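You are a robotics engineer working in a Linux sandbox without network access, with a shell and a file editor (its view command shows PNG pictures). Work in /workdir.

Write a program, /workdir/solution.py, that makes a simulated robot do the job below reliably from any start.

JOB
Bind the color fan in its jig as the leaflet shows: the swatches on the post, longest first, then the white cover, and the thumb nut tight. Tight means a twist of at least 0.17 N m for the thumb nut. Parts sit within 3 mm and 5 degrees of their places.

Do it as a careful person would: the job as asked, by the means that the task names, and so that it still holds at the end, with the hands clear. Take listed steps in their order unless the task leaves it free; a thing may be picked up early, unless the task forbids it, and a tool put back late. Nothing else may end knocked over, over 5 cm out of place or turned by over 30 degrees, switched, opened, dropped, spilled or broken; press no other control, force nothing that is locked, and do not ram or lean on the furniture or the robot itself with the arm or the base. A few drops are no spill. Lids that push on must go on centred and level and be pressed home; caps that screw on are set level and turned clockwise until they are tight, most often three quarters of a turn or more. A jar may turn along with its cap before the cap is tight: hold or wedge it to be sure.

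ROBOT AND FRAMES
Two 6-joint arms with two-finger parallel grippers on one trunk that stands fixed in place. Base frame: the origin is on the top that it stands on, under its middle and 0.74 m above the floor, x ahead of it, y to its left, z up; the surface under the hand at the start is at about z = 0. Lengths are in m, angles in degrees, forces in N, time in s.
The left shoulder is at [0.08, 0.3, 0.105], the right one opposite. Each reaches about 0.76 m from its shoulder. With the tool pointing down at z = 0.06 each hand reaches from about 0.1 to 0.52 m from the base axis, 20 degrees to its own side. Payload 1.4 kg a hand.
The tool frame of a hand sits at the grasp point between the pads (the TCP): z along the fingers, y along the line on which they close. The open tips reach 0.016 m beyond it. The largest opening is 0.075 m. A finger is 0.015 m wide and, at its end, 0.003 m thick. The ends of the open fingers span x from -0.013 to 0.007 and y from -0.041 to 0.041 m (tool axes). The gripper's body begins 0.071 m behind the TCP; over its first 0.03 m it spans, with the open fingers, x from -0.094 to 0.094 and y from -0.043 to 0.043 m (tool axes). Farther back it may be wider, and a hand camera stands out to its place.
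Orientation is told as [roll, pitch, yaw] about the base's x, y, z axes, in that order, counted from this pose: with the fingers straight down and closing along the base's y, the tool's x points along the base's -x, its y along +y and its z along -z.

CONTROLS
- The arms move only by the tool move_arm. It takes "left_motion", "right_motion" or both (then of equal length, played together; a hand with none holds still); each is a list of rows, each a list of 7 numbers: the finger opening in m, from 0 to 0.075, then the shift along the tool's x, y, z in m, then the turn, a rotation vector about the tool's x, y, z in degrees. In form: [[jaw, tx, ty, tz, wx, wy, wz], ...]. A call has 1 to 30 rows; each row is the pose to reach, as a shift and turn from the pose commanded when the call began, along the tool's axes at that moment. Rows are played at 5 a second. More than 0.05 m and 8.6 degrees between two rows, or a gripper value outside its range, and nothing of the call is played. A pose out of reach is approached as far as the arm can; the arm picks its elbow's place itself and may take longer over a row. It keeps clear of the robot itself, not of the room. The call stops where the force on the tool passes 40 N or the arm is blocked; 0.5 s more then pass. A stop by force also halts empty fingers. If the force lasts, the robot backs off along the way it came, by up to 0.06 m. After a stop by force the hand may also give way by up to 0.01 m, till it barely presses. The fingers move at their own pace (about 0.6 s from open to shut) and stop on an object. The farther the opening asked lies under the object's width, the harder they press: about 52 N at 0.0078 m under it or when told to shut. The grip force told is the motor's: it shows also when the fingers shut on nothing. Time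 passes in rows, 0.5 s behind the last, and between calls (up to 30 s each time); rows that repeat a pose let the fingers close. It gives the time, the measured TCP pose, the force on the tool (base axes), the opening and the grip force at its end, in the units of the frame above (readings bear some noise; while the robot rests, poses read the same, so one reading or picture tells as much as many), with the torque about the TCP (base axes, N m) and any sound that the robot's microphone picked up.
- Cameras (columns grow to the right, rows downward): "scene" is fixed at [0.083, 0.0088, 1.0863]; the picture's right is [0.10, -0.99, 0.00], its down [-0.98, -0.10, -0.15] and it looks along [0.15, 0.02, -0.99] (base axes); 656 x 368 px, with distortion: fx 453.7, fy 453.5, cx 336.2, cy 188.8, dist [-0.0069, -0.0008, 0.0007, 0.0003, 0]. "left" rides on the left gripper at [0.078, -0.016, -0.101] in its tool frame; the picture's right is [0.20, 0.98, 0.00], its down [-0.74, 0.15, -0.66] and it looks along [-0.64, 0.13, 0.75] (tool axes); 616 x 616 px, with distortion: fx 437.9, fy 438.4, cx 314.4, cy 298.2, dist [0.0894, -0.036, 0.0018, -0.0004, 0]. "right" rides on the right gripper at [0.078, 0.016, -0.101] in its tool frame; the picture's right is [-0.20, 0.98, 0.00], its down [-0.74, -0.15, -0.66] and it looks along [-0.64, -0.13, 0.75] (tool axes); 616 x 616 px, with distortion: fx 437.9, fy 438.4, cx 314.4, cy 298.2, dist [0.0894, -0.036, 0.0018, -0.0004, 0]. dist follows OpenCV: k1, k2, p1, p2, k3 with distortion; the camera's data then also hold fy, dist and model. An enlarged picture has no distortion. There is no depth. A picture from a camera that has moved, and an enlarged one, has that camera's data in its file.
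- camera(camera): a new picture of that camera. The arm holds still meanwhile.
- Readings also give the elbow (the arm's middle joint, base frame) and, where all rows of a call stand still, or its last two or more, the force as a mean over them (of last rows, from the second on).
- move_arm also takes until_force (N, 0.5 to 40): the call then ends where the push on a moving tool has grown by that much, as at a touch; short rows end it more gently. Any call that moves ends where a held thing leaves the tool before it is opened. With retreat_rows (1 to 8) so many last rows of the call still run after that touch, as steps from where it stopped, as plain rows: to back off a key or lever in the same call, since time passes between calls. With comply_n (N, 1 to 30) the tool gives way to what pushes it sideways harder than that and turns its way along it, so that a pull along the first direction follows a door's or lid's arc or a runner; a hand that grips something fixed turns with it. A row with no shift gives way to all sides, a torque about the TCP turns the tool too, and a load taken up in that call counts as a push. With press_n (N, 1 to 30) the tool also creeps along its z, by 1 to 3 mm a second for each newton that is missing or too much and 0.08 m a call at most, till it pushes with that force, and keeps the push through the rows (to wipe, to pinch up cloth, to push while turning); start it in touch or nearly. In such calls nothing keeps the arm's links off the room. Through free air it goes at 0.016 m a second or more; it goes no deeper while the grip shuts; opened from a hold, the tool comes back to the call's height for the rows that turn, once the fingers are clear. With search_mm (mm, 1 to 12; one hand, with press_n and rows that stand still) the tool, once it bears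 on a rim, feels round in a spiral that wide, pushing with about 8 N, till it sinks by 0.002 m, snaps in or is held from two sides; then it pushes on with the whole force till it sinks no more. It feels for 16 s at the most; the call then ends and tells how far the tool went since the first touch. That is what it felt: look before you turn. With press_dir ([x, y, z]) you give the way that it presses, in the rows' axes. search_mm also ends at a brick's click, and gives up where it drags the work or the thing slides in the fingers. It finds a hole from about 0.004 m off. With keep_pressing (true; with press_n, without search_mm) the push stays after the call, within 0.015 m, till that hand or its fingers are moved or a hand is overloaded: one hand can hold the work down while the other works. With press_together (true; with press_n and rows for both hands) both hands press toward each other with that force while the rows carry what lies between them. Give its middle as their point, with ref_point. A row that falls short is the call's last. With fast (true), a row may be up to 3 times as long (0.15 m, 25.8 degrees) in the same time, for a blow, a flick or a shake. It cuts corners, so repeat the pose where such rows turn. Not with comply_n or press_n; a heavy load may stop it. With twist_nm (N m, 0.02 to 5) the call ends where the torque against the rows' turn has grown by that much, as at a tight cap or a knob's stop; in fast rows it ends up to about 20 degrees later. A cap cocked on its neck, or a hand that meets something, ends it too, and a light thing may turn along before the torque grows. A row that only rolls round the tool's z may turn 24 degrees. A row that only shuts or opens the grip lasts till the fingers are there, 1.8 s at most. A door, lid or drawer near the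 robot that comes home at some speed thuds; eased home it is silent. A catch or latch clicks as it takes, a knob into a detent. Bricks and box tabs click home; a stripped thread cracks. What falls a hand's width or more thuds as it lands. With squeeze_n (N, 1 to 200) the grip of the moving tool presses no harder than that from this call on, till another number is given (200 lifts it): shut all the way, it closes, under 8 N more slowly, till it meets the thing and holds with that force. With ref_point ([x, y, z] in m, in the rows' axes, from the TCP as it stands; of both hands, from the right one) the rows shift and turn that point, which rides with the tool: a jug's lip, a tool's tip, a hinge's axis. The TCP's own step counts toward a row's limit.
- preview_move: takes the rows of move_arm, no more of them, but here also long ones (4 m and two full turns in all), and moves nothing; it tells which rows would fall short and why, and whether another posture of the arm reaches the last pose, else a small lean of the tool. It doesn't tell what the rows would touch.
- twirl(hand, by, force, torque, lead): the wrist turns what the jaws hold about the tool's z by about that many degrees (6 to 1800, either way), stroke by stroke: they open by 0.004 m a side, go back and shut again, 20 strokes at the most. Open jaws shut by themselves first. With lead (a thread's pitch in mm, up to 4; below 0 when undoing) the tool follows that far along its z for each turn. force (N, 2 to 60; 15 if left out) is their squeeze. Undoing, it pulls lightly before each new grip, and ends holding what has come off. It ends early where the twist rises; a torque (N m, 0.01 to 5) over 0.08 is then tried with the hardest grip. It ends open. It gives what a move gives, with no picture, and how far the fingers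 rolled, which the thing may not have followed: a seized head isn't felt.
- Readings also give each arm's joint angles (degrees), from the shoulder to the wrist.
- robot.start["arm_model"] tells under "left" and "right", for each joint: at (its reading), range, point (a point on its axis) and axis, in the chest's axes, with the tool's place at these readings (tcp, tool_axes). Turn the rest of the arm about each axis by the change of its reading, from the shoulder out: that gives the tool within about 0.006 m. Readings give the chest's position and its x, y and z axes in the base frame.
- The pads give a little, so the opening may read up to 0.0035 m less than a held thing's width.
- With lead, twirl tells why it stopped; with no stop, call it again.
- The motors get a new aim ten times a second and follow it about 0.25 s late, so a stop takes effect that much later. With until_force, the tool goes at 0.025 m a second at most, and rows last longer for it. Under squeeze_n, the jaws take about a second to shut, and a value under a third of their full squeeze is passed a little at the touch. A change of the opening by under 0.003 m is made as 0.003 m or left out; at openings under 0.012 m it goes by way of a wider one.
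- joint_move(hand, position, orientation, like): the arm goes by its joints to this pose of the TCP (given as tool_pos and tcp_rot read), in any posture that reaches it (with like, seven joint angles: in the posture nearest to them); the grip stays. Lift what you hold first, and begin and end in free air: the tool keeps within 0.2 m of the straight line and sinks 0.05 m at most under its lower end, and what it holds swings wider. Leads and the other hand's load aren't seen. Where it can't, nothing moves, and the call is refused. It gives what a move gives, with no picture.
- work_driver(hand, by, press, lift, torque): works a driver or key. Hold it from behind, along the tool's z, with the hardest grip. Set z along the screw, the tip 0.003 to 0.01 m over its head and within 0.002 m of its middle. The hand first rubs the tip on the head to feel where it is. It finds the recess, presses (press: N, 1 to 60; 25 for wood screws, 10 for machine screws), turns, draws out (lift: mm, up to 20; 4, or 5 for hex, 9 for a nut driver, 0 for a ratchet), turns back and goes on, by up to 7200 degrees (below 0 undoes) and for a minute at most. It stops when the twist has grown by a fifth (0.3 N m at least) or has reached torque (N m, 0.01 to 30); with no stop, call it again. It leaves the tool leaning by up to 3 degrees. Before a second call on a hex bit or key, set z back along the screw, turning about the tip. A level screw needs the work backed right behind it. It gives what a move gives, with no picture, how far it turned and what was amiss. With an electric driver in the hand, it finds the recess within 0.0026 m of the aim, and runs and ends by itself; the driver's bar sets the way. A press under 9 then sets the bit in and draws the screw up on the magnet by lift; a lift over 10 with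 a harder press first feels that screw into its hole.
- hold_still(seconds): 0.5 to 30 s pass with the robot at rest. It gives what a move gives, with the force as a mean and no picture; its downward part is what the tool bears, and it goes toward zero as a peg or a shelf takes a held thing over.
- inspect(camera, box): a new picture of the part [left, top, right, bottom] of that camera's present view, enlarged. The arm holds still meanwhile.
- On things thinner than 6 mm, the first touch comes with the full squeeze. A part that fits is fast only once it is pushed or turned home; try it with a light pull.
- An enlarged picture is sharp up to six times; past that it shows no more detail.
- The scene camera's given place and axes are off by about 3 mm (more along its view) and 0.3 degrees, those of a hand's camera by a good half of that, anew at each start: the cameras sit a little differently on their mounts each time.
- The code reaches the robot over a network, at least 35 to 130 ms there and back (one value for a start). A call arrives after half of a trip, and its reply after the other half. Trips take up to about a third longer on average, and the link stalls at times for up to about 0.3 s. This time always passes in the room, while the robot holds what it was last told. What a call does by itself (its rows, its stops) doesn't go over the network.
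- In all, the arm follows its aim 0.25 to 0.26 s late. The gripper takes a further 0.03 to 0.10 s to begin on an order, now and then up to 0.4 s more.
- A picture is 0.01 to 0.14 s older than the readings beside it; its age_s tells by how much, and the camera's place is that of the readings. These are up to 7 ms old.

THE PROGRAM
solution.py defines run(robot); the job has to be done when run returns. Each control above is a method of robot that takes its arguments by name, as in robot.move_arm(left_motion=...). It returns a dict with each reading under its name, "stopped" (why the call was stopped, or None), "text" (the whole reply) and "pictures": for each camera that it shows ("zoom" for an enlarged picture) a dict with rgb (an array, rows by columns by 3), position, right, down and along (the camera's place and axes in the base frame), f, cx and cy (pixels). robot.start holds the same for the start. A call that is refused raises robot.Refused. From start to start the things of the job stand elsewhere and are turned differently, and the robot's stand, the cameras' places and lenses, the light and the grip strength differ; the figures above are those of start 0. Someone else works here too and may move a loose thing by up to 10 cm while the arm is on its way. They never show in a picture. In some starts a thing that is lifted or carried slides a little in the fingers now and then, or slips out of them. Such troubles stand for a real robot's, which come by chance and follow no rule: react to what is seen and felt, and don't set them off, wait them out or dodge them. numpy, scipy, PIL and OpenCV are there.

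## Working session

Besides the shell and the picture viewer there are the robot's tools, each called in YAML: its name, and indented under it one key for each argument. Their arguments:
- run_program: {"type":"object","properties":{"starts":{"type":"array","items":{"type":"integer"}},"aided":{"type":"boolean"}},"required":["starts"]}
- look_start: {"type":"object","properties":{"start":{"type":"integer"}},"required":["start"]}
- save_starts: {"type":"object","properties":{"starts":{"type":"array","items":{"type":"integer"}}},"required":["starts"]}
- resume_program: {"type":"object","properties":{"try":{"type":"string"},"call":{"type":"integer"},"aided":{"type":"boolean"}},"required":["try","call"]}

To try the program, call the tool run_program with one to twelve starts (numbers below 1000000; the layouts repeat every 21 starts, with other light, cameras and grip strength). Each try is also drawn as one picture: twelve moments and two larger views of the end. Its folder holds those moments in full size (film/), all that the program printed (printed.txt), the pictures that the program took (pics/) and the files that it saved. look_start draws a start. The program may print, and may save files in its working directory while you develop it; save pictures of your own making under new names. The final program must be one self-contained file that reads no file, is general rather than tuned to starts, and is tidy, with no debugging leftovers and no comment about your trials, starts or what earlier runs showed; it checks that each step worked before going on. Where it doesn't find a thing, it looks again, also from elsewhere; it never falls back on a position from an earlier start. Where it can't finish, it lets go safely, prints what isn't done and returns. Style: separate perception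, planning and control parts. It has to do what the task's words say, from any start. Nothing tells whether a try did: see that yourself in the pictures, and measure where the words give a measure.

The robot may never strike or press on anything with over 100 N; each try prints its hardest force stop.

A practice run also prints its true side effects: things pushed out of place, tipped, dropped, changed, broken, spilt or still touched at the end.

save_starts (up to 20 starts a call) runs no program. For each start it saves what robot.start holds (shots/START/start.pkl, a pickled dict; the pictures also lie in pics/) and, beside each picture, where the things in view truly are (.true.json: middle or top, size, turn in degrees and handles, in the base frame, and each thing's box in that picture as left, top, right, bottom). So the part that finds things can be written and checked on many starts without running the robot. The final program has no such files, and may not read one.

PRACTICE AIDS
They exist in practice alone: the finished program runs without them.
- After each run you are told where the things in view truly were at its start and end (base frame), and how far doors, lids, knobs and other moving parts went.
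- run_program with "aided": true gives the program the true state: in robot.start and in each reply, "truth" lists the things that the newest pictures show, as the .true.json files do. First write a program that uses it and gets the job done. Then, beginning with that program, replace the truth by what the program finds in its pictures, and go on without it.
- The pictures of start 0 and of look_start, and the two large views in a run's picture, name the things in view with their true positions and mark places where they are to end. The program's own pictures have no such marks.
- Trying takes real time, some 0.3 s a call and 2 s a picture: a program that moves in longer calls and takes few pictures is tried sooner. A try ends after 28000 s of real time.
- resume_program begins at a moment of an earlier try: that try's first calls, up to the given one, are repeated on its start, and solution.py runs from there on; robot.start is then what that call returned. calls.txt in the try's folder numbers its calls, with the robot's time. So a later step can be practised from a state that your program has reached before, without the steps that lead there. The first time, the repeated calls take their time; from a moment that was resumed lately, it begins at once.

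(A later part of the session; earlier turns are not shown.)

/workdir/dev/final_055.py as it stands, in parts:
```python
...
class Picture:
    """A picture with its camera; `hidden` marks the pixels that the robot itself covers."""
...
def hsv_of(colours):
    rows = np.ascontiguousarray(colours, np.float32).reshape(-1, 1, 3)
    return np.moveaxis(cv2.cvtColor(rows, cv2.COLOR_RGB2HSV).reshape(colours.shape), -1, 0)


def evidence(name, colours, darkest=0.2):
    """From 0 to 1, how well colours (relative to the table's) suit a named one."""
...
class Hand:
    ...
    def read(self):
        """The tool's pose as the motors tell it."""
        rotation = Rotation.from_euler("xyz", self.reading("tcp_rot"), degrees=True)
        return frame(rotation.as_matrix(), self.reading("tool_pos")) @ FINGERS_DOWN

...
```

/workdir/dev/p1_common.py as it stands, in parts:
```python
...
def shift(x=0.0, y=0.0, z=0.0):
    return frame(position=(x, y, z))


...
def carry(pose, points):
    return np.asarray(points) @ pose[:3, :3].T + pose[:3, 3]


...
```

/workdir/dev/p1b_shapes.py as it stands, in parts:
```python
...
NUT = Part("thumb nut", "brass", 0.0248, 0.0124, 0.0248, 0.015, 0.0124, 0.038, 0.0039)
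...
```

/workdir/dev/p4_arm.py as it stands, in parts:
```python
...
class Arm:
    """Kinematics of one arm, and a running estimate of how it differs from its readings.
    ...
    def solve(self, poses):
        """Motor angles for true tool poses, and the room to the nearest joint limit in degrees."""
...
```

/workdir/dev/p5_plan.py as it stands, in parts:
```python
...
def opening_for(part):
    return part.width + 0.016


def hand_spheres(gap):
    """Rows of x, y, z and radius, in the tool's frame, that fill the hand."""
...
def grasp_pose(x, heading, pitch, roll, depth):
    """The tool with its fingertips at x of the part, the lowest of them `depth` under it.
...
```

```bash
cd /workdir; ls runs/055_start304 runs/055_start304/pics | head -30; ls runs/055_start304/pics | wc -l; head -c 1500 runs/055_start304/calls.txt
```

```text
runs/055_start304:
calls.txt
film
film.png
pics
printed.txt
solution.py

runs/055_start304/pics:
000_left.json
000_left.png
000_right.json
000_right.png
000_scene.json
000_scene.png
001_scene.json
001_scene.png
002_zoom.json
002_zoom.png
003_zoom.json
003_zoom.png
004_zoom.json
004_zoom.png
005_zoom.json
005_zoom.png
009_scene.json
009_scene.png
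010_zoom.json
010_zoom.png
011_zoom.json
480
1 0.1 s camera
2 0.2 s inspect
3 0.3 s inspect
4 0.4 s inspect
5 0.5 s inspect
6 5.3 s move_arm
7 10.2 s move_arm
8 10.3 s camera
9 10.4 s inspect
10 10.5 s inspect
11 10.6 s inspect
12 10.7 s inspect
13 15.8 s inspect
14 22.6 s move_arm
15 22.6 s camera
16 28.4 s move_arm
17 31.0 s move_arm
18 31.1 s camera
19 33.5 s move_arm
20 33.6 s camera
21 35.3 s move_arm
22 35.4 s camera
23 36.7 s move_arm
24 36.8 s camera
25 38.2 s move_arm
26 39.6 s move_arm
27 41.4 s move_arm
28 41.5 s camera
29 41.7 s inspect
30 44.5 s move_arm
31 44.6 s camera
32 46.7 s move_arm
33 46.8 s camera
34 48.0 s move_arm
35 48.1 s camera
36 50.2 s move_arm
37 51.8 s move_arm
38 53.8 s move_arm
39 55.2 s move_arm
40 56.6 s move_arm
41 58.5 s move_arm
42 58.5 s camera
43 59.6 s move_arm
44 66.6 s move_arm
45 66.7 s inspect
46 73.5 s move_arm
47 75.4 s move_arm
48 75.5 s camera
49 80.0 s move_arm
50 83.3 s move_arm
51 83.4 s camera
52 90.3 s move_arm
53 91.9 s move_arm
54 92.0 s camera
55 92.1 s inspect
56 92.2 s inspect
57 92.3 s inspect
58 92.4 s inspect
59 100.5 s move_arm
60 102.5 s move_arm
61 102.5 s camera
62 106.3 s move_arm
63 106.4 s camera
64 109.1 s move_arm
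65 109.2 s camera
66 112.9 s move_arm
67 113.0 s camera
68 117.0 s move_arm
69 117.0 s camera
70 122.9 s move_arm
71 123.0 s camera
72 126.9 s move_arm
73 127.0 s camera
74 130.4 s move_arm
75 130.5 s camera
76 133.5 s move_arm
77 140.3 s move_arm
78 142.3 s move_arm
79 142.4 s camera
80 146.3 s move_arm
81 146.4 s camera
82 148.9 s move_ar
```

View /workdir/runs/055_start304/film.png

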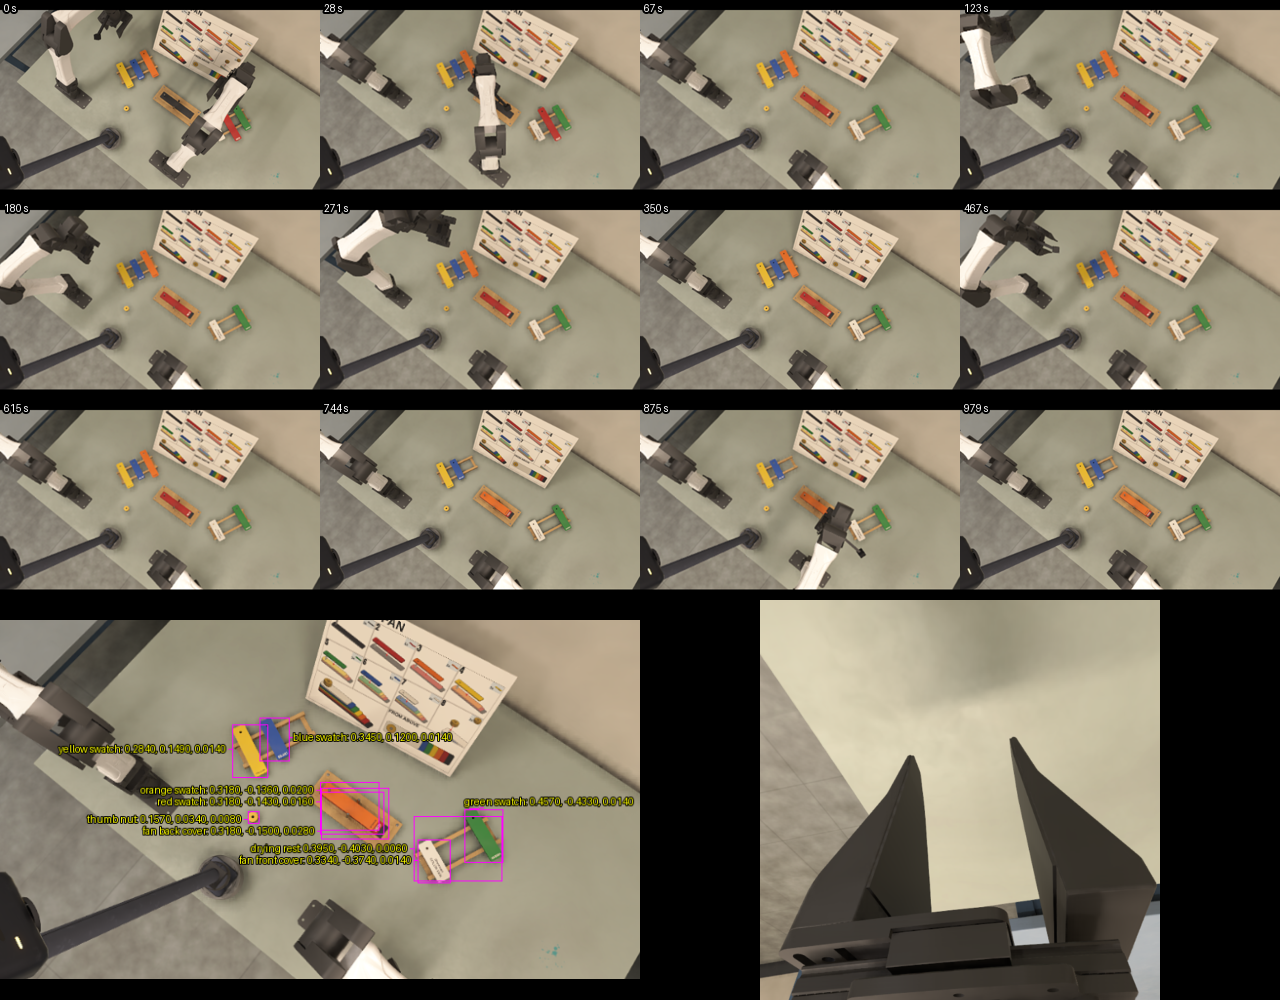

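```bash
cd /workdir; ls runs/055_start304/pics/*.png | sed 's/.*\///' | tr '\n' ' ' | cut -c1-1500; cat runs/055_start304/pics/*048*json runs/055_start304/pics/*049*json 2>/dev/null | head -c 600
```

```text
000_left.png 000_right.png 000_scene.png 001_scene.png 002_zoom.png 003_zoom.png 004_zoom.png 005_zoom.png 009_scene.png 010_zoom.png 011_zoom.png 012_zoom.png 013_zoom.png 014_zoom.png 018_right.png 022_right.png 025_right.png 027_right.png 029_right.png 034_right.png 035_zoom.png 037_right.png 040_right.png 042_right.png 051_right.png 055_zoom.png 059_left.png 063_left.png 067_scene.png 068_zoom.png 069_zoom.png 070_zoom.png 071_zoom.png 075_left.png 078_left.png 080_left.png 083_left.png 085_left.png 088_left.png 090_left.png 093_left.png 098_right.png 100_right.png 103_right.png 105_right.png 108_right.png 110_right.png 113_right.png 115_right.png 120_left.png 122_left.png 124_left.png 127_left.png 129_left.png 131_left.png 134_left.png 136_left.png 138_left.png 143_right.png 145_right.png 147_right.png 150_right.png 152_right.png 154_right.png 157_right.png 159_right.png 161_right.png 165_left.png 167_left.png 169_left.png 171_left.png 173_left.png 175_left.png 178_left.png 180_left.png 182_left.png 186_right.png 188_right.png 190_right.png 192_right.png 194_right.png 196_right.png 199_right.png 201_right.png 203_right.png 205_scene.png 206_zoom.png 207_zoom.png 208_zoom.png 209_zoom.png 212_left.png 216_scene.png 217_zoom.png 218_zoom.png 219_zoom.png 220_zoom.png 223_left.png 225_left.png 227_left.png 230_left.png 232_left.png 234_left.png 236_left.png 238_left.png 243_right.png 245_right.png 247_right.png 251_right.png 256_left.png 260_scene.png 261_zoom.png 262_zoom.
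```

```bash
cd /workdir; cat runs/055_start304/pics/063_left.json | head -c 700; python - <<'E'
import cv2,numpy as np
d='/workdir/runs/055_start304/pics/'
ims=[cv2.imread(d+n+'.png') for n in ('059_left','063_left','212_left','256_left','018_right','022_right')]
cv2.imwrite('/workdir/m.png',cv2.resize(np.vstack([np.hstack(ims[:3]),np.hstack(ims[3:])]),None,fx=0.8,fy=0.8,interpolation=cv2.INTER_AREA))
E
```

```text
{"position": [0.473, 0.2579, 0.1526], "right": [0.9487, -0.2948, -0.114], "down": [-0.0449, -0.483, 0.8744], "along": [-0.3129, -0.8245, -0.4714], "f": 437.9, "cx": 314.4, "cy": 298.2, "fy": 438.4, "dist": [0.0894, -0.036, 0.0018, -0.0004, 0], "model": "radial", "age_s": 0.018}
```

View /workdir/m.png

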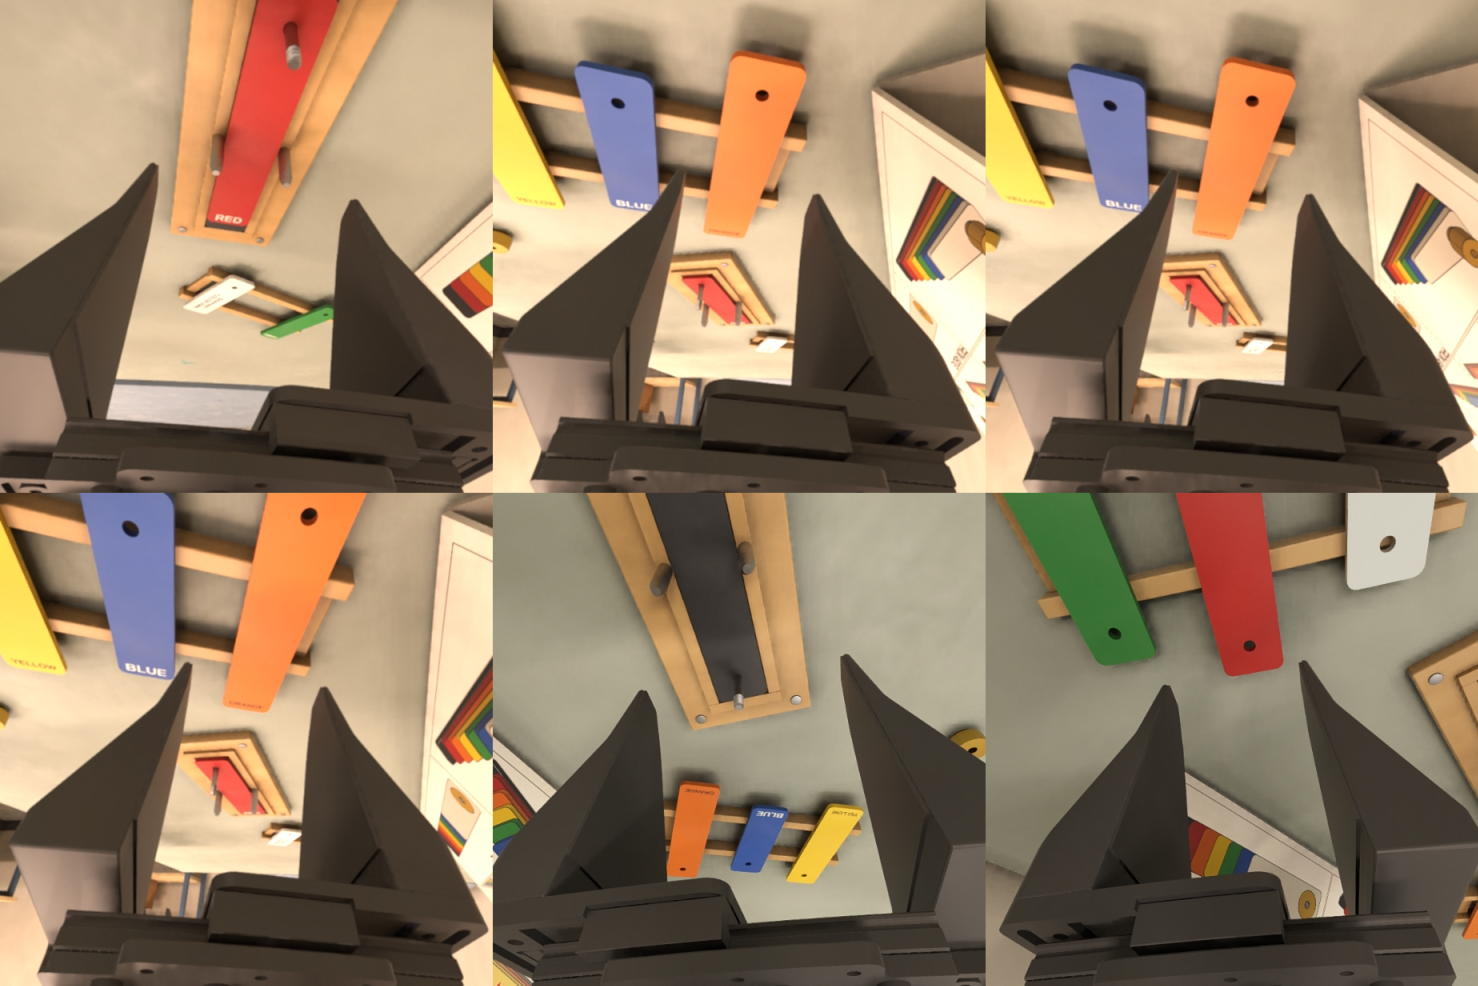

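```bash
cd /workdir; cat > dev/g1.py <<'E'
import sys,json,cv2,numpy as np
sys.path.insert(0,'/workdir')
exec(open('/workdir/dev/final_055.py').read())
def load(d,n):
    j=json.load(open(f'{d}/{n}.json')); j['rgb']=cv2.imread(f'{d}/{n}.png')[...,::-1]; return Picture(j)
if __name__=='__main__':
    d='/workdir/runs/055_start304/pics'
    for n,pts in (('063_left',dict(orange=[(335,90),(320,180),(300,260)],yellow=[(20,170),(50,230)],blue=[(160,170)],red=[(280,370)],wood=[(240,160)])),('256_left',dict(orange=[(370,80),(320,220)],yellow=[(20,120),(40,190)])),('059_left',dict(red=[(370,100),(310,220)],wood=[(250,150)]))):
        p=load(d,n); print(n,'table',p.table_colour)
        for k,ps in pts.items():
            for u,v in ps:
                c=p.rgb[v-2:v+3,u-2:u+3].mean((0,1)); r=(c/p.table_colour)[None]
                print('  ',k,c.round(),np.round(hsv_of(r),2).ravel(),evidence(k,r).round(2))
E
python dev/g1.py; cat dev/k10.py | head -50
```

```text
063_left table [186. 161. 140.]
   orange [255. 158.  81.] [30.4   0.58  1.37] [0.]
   orange [255. 153.  81.] [28.21  0.58  1.37] [0.14]
   orange [255. 160.  84.] [30.54  0.56  1.37] [0.]
   yellow [254. 235.  95.] [67.2   0.54  1.46] [0.]
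   yellow [255. 251. 110.] [74.46  0.5   1.56] [0.]
   blue [132. 137. 188.] [226.87   0.47   1.35] [1.]
   red [255. 103.  86.] [2.07 0.55 1.37] [1.]
   wood [255. 216. 151.] [53.75  0.21  1.37] [0.]
256_left table [187. 163. 140.]
   orange [255. 151.  73.] [28.82  0.61  1.36] [0.18]
   orange [255. 148.  80.] [25.54  0.58  1.36] [0.34]
   yellow [255. 226.  90.] [61.72  0.54  1.38] [0.]
   yellow [255. 237. 100.] [67.28  0.51  1.45] [0.]
059_left table [210. 186. 152.]
   red [234.  69.  56.] [0.1  0.67 1.11] [1.]
   red [221.  72.  59.] [359.92   0.63   1.05] [1.]
   wood [246. 175. 113.] [27.91  0.37  1.17] [1.]
exec(open('/workdir/dev/v.py').read().split("if __name__")[0]); import re
src=open('/workdir/dev/trace.py').read(); exec(src[src.index('def _fs'):src.index('def _gd')])
from multiprocessing import Pool
def one(run):
    S=pickle.load(open(run+'/states.pkl','rb')); out=[]; part=None; n_all=0
    for l in open(run+'/log.txt'):
        m=re.match(r'#\d+ PLAN (\w+ \w+)',l)
        if m: part=PN[m[1]]
        m=re.match(r' locate p(\d+) (.*)',l)
        if not m: continue
        p,e=load(run,int(m[1])); w=S[max(k for k in S if k<=e['call'])]['world']; W=Map(); W.jig,W.leaflet=w['jig'],w['leaflet']; W.loose={PN[k]:v for k,v in w['loose'].items()}; W.stack=[PN[k] for k in w['stack']]
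        if part not in W.loose:
            if '238' not in run: continue
            W.loose[part]=flat((0.427,0.14,0.012),-131)
        f=W.locate(p,part); n_all+=1; new='None' if f is None else _pl(f.pose)+' '+_fs(f)
        a=[np.array([float(x) for x in re.findall(r'-?[\d.]+',t)[:5]]) if t!='None' else np.full(5,999) for t in (m[2],new)]
        if part is NUT: a[0][3]=a[1][3]
        if np.abs(a[0]-a[1]).max()>3.5: out.append('  p%s %s old %s\n        new %s'%(m[1],part.colour,m[2],new))
    return '\n'.join(['%s %d'%(run[-12:],n_all)]+out)
if __name__=='__main__':
    with Pool(2) as P:
        for r in P.imap(one,[d for a in sys.argv[1:] for d in sorted(glob.glob('/workdir/runs/'+a+'*'))]): print(r)
```

```bash
cd /workdir
cat > dev/g2.py <<'E'
exec(open('/workdir/dev/g1.py').read().split("if __name__")[0]); import pickle
S=pickle.load(open('/workdir/shots/5/start.pkl','rb'))
arm=Arm(S['arm_model']['right'],np.array(S['chest position'])); print(np.degrees(arm.limits).round()); print(arm.points.round(3),arm.tool[:3,3],np.degrees(arm.reference))
sp=np.vstack([hand_spheres(NUT.width),hand_spheres(opening_for(NUT))])
for pitch,roll in ((30,0),(40,0),(45,0),(45,14),(48,0),(50,0),(52,0),(-35,0),(-40,0)):
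    row=[]
    for r in (0.62,0.64,0.66,0.676,0.69,0.70,0.71,0.72):
        gs=[grasp_pose(0,h,pitch,roll,-NUT.foot) for h in range(0,360,10)]
        a,room=arm.solve(shift(0.08+r,-0.3)@np.array(gs)); ok=room>-60
        row.append('%3.0f'%np.degrees(a[ok,2]).max() if ok.any() else '  -')
    g=gs[0]; print(pitch,roll,' '.join(row),'low %.1f'%(1e3*(carry(g,sp[:,:3])[:,2]-sp[:,3])[:14].min()))
E
python dev/g2.py; ls runs/055_start320/pics | wc -l; grep -n "STRETCHED" dev/p*_*.py
```

```text
[[-148.  173.]
 [ -88.  118.]
 [  30.  175.]
 [ -88.   88.]
 [   2.  178.]
 [-118.  118.]]
[[ 0.06  -0.3    0.064]
 [ 0.072 -0.316  0.105]
 [ 0.08  -0.326  0.369]
 [ 0.234 -0.526  0.36 ]
 [ 0.258 -0.558  0.287]
 [ 0.234 -0.526  0.251]] [ 0.1893 -0.5274  0.1203] [-52.45   2.77 102.86  74.17  90.37 -52.64]
30 0   -   -   -   -   -   -   -   - low 44.4
40 0  37   -   -   -   -   -   -   - low 20.6
45 0  55  40   -   -   -   -   -   - low 8.1
45 14  59  47  23   -   -   -   -   - low 2.7
48 0  62  50  31   -   -   -   -   - low 0.5
50 0  66  55  40   -   -   -   -   - low -4.7
52 0  70  60  47  31   -   -   -   - low -9.8
-35 0  73  63  52  39   -   -   -   - low 18.4
-40 0  81  72  62  53  42  31   -   - low 8.2
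1728
dev/p4_arm.py:12:STRETCHED = 30  # with the elbow straighter than this, the joints' friction reads as a large force on the tool
dev/p4_arm.py:25:        self.limits[2, 0] = np.radians(STRETCHED)
dev/p5_plan.py:350:        room = np.minimum(room, (np.degrees(angles[:, 2]) - STRETCHED) / 6)
```

View /workdir/runs/055_start320/film.png

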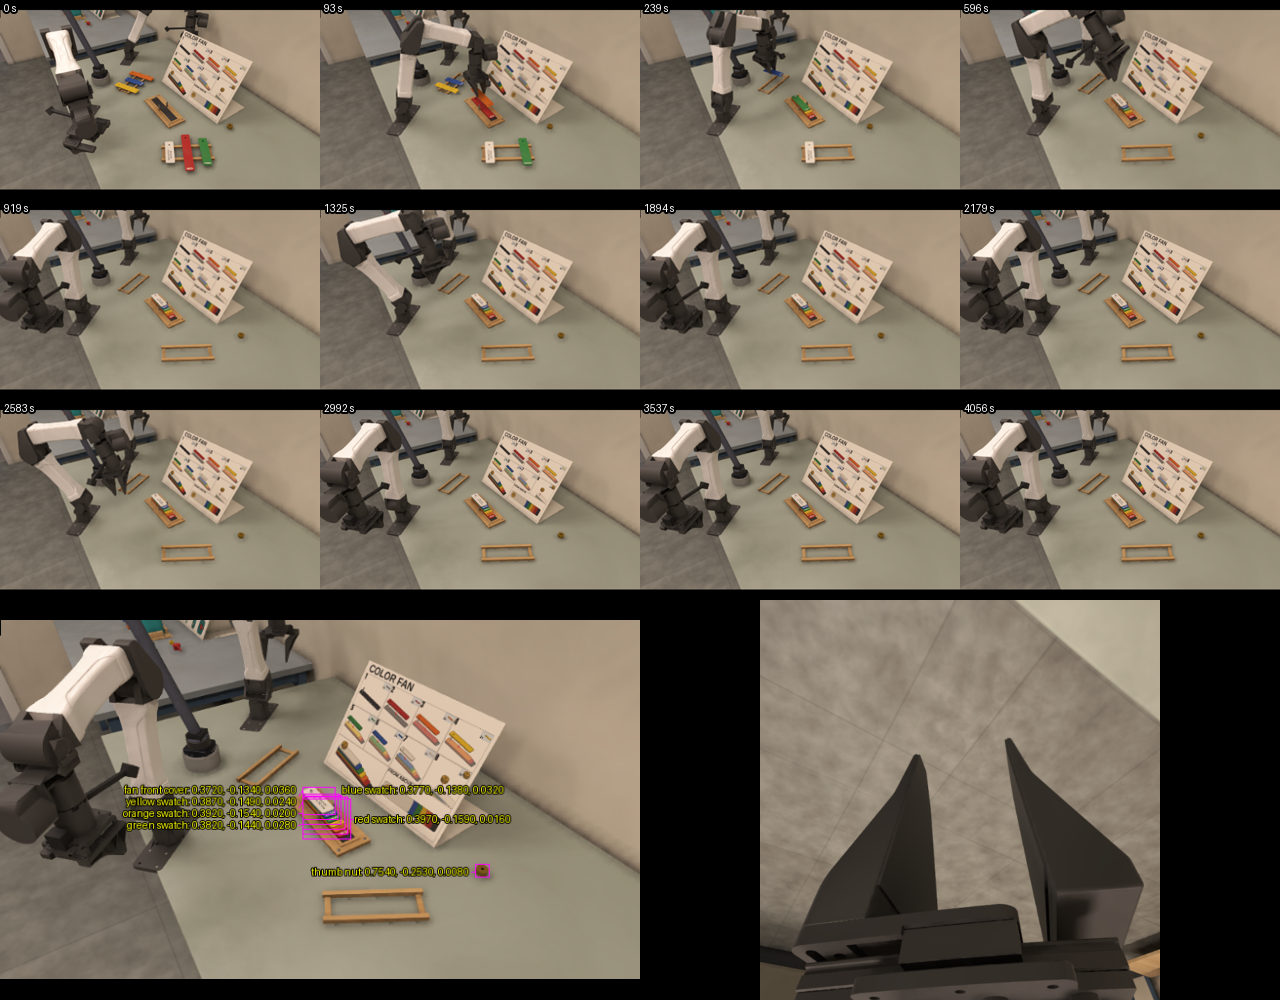

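```bash
cd /workdir; wc -l solution.py dev/p*_*.py; cat dev/b.sh; cat dev/p1_common.py dev/p1b_shapes.py
```

```text
  2228 solution.py
   107 dev/p1_common.py
   111 dev/p1b_shapes.py
   183 dev/p2_fit.py
   378 dev/p3_outline.py
   244 dev/p3b_map.py
   131 dev/p4_arm.py
   394 dev/p5_plan.py
   218 dev/p6_hand.py
   462 dev/p7_job.py
  4456 total
#!/bin/bash
/workdir/dev/build.sh p1_common p1b_shapes p2_fit p3_outline p3b_map p4_arm p5_plan p6_hand p7_job "$@"
"""Bind a color fan: swatches and cover onto the post of the jig, then the thumb nut.

The file has four parts: geometry, perception, planning and control.
Lengths are in metres; angles are in degrees where nothing else is said.
Poses are 4 x 4 matrices, in the frame of the map where nothing else is said.
"""
import copy
import functools
import heapq
import itertools
from collections import namedtuple

import cv2
import numpy as np
from scipy.spatial.transform import Rotation

# --------------------------------------------------------------------------------------
# Geometry
# --------------------------------------------------------------------------------------

X, Y, Z = np.eye(3)
FINGERS_DOWN = np.diag([-1.0, 1.0, -1.0, 1.0])


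def frame(rotation=np.eye(3), position=(0, 0, 0)):
    pose = np.eye(4)
    pose[:3, :3], pose[:3, 3] = rotation, position
    return pose


def shift(x=0.0, y=0.0, z=0.0):
    return frame(position=(x, y, z))


def turn(axis, degrees):
    return frame(Rotation.from_rotvec(np.asarray(axis) * np.radians(degrees)).as_matrix())


def flat(position, yaw):
    """A level pose."""
    return shift(*position) @ turn(Z, yaw)


def inverse(pose):
    return frame(pose[:3, :3].T, -pose[:3, :3].T @ pose[:3, 3])


def carry(pose, points):
    return np.asarray(points) @ pose[:3, :3].T + pose[:3, 3]


def from_step(step):
    """The pose given by a shift and a rotation vector in radians."""
    return frame(Rotation.from_rotvec(step[3:]).as_matrix(), step[:3])


def to_step(pose):
    return np.r_[pose[:3, 3], Rotation.from_matrix(pose[:3, :3]).as_rotvec()]


def gap_between(a, b):
    """Distance and angle between two poses."""
    step = to_step(inverse(a) @ b)
    return np.linalg.norm(step[:3]), np.degrees(np.linalg.norm(step[3:]))


def blend(a, b, share):
    return a @ from_step(to_step(inverse(a) @ b) * share)


def yaw_of(pose):
    return np.degrees(np.arctan2(pose[1, 0], pose[0, 0]))


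def lean_of(pose):
    """Angle between the pose's z and the vertical."""
    return np.degrees(np.arccos(np.clip(pose[2, 2], -1, 1)))


def wrap(degrees):
    return (degrees + 180) % 360 - 180


def unit(vectors):
    return vectors / np.maximum(np.linalg.norm(vectors, axis=-1, keepdims=True), 1e-12)


def box_corners(xs, ys, zs):
    return np.array(list(itertools.product(xs, ys, zs)), float)


def circle(radius, count=24):
    angles = np.linspace(0, 2 * np.pi, count, endpoint=False)
    return radius * np.c_[np.cos(angles), np.sin(angles), np.zeros(count)]


def spread(position, tilt, yaw):
    """Covariance of a pose: position in metres (one number or three), angles in degrees."""
    return np.diag(np.r_[np.ones(3) * position, np.radians([tilt, tilt, yaw])] ** 2)


def in_axes_of(pose, covariance):
    """A covariance that is given along the map's axes, along those of a pose."""
    axes = np.kron(np.eye(2), pose[:3, :3])
    return axes.T @ covariance @ axes


# --------------------------------------------------------------------------------------
# Geometry: the shapes of the things and of the hand
# --------------------------------------------------------------------------------------

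# A part is a rounded prism. Its frame sits on its underside, on the axis of its hole, with x
# toward its label; `back` is the way from the hole to the nearer end, `seat` its place's height.
# The nut's wheel stands on a narrower collar, which is `foot` high.
Part = namedtuple("Part", "name colour length back width height corner seat foot", defaults=[0.0])
SWATCHES = [Part(name, name.split()[0], length, 0.017, 0.034, 0.004, 0.006, 0.014 + 0.004 * i)
            for i, (name, length) in enumerate([
                ("red swatch", 0.170), ("orange swatch", 0.156), ("yellow swatch", 0.142),
                ("green swatch", 0.128), ("blue swatch", 0.114), ("white cover", 0.100)])]
COVER = SWATCHES[-1]
NUT = Part("thumb nut", "brass", 0.0248, 0.0124, 0.0248, 0.015, 0.0124, 0.038, 0.0039)
PARTS = SWATCHES + [NUT]
HOLE_RADIUS, COLLAR_BORE = 0.0033, 0.0042
Drum = namedtuple("Drum", "radius low high")
COLLAR, WHEEL = Drum(0.0092, 0.0, NUT.foot), Drum(NUT.corner, NUT.foot, NUT.height)

# The jig's frame sits on the table under the post, with x toward the labels.
PLATE_X, PLATE_Y, PLATE_TOP, PLATE_BEVEL = (-0.040, 0.190), 0.045, 0.010, 0.0012
POCKET_X, POCKET_Y, POCKET_TOP = (-0.01755, 0.1676), 0.01755, 0.0134
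SCREWS = [np.array([x, y, 0.0107]) for x in (-0.030, 0.180) for y in (-0.035, 0.035)]
PINS = [np.array([0.072, y, 0.0]) for y in (-0.0215, 0.0215)]
PIN_RADIUS, PIN_TOP, PIN_TOP_RADIUS = 0.004, 0.043, 0.00205
END_FOR_END = flat((sum(PLATE_X), 0, 0), 180)
POST_RADIUS, POST_TOP = 0.003, 0.046
POST_STEP = 0.036   # here the shank ends and the thinner thread begins

# The rails of a drying rest cross under a swatch, this far to either side of its middle.
RAIL_OFFSET, RAIL_WIDTH, RAIL_TOP = 0.030, 0.010, 0.012

# The leaflet's frame sits at the middle of its foot, with x toward its back.
LEAFLET_WIDTH, LEAFLET_TOP, LEAFLET_DEPTH = 0.42, (0.150, 0.265), 0.195

# The mast that stands on the trunk leans backward.
MAST = np.vstack([box_corners(*[(-0.035, 0.035)] * 3) + end for end in ((0.01, 0, 0.04), (-0.23, 0, 0.77))])

# Cross-sections of a finger in the tool's frame: z, the two ends in x, the thickness.
FINGER = np.array([(0.016, -0.0055, 0.0055, 0.003), (-0.010, -0.027, 0.007, 0.007),
                   (-0.035, -0.050, 0.009, 0.017), (-0.050, -0.075, 0.010, 0.026),
                   (-0.062, -0.085, 0.010, 0.028)])
TIP = FINGER[0, 0]
WIDE_OPEN = 0.075


def rim_of(part, pitch=0.002):
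    """Points round a part's underside, and the outward directions there."""
    x0, x1 = part.corner - part.back, part.length - part.back - part.corner
    y = part.width / 2 - part.corner
    centres = np.array([(x1, y, 0), (x0, y, 0), (x0, -y, 0), (x1, -y, 0)])
    count = max(2, int(np.pi / 2 * part.corner / pitch * 1.5))
    arcs = np.roll(circle(1.0, 8 * count), -1, 0)[::2].reshape(4, count, 3)
    points, outward = [], []
    for start, end, arc, side in zip(centres, np.roll(centres, -1, 0), arcs, (Y, -X, -Y, X)):
        count = int(np.linalg.norm(end - start) / pitch + 0.5)
        line = start + (np.arange(count)[:, None] + 0.5) / max(count, 1) * (end - start)
        points += [start + part.corner * arc, line + part.corner * side]
        outward += [arc, np.tile(side, (count, 1))]
    return np.vstack(points), np.vstack(outward)


def entry_of(part):
    """The height under which a part is surely on the post; the nut soon stops on the thread."""
    return POST_TOP - (0.0012 if part is NUT else 0.003)


def body_of(part):
    rim = rim_of(part, 0.006)[0]
    collar = [circle(COLLAR.radius, 12)] if part is NUT else []
    return np.vstack([rim + part.foot * Z, rim + part.height * Z, *collar])


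def middle_of(part):
    """The middle of a swatch or of the nut's wheel, in the part's frame."""
    return np.array([part.length / 2 - part.back, 0, (part.foot + part.height) / 2])


def has_fallen(part, pose):
    """Whether this is the nut, lying on its side or upside down."""
    return part is NUT and lean_of(pose) > 30


def grounded(part, pose):
    """A pose, moved up or down until the part touches the table."""
    return shift(z=-carry(pose, body_of(part))[:, 2].min()) @ pose


def at_rest(part, pose):
    """How a part comes to lie on the table from this pose; the nut also rests on its rim or upside down."""
    lean = lean_of(pose)
    settling = turn(unit(np.cross(Z, pose[:3, 2])), (90 * round(lean / 90) if part is NUT else 0) - lean)
    middle = shift(*carry(pose, middle_of(part)))
    return grounded(part, middle @ settling @ inverse(middle) @ pose)


def leaflet_body():
    section = [(0, 0), LEAFLET_TOP, (LEAFLET_DEPTH, 0)]
    return np.array([(x, side * LEAFLET_WIDTH / 2, z) for x, z in section for side in (-1, 1)])


def gripper_bodies(gap):
    """Convex bodies, in the tool's frame, that cover the fingers and their slide."""
    bodies = [box_corners((-0.090, 0.008), np.linspace(-0.045, 0.045, 5), (-0.066, -0.080))]
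    for side in (-1, 1):
        rings = [box_corners((x0, x1), side * (gap / 2 + np.array([0, thick])), (z,))
                 for z, x0, x1, thick in FINGER]
        bodies += [np.vstack(pair) for pair in zip(rings, rings[1:])]
    return bodies
```

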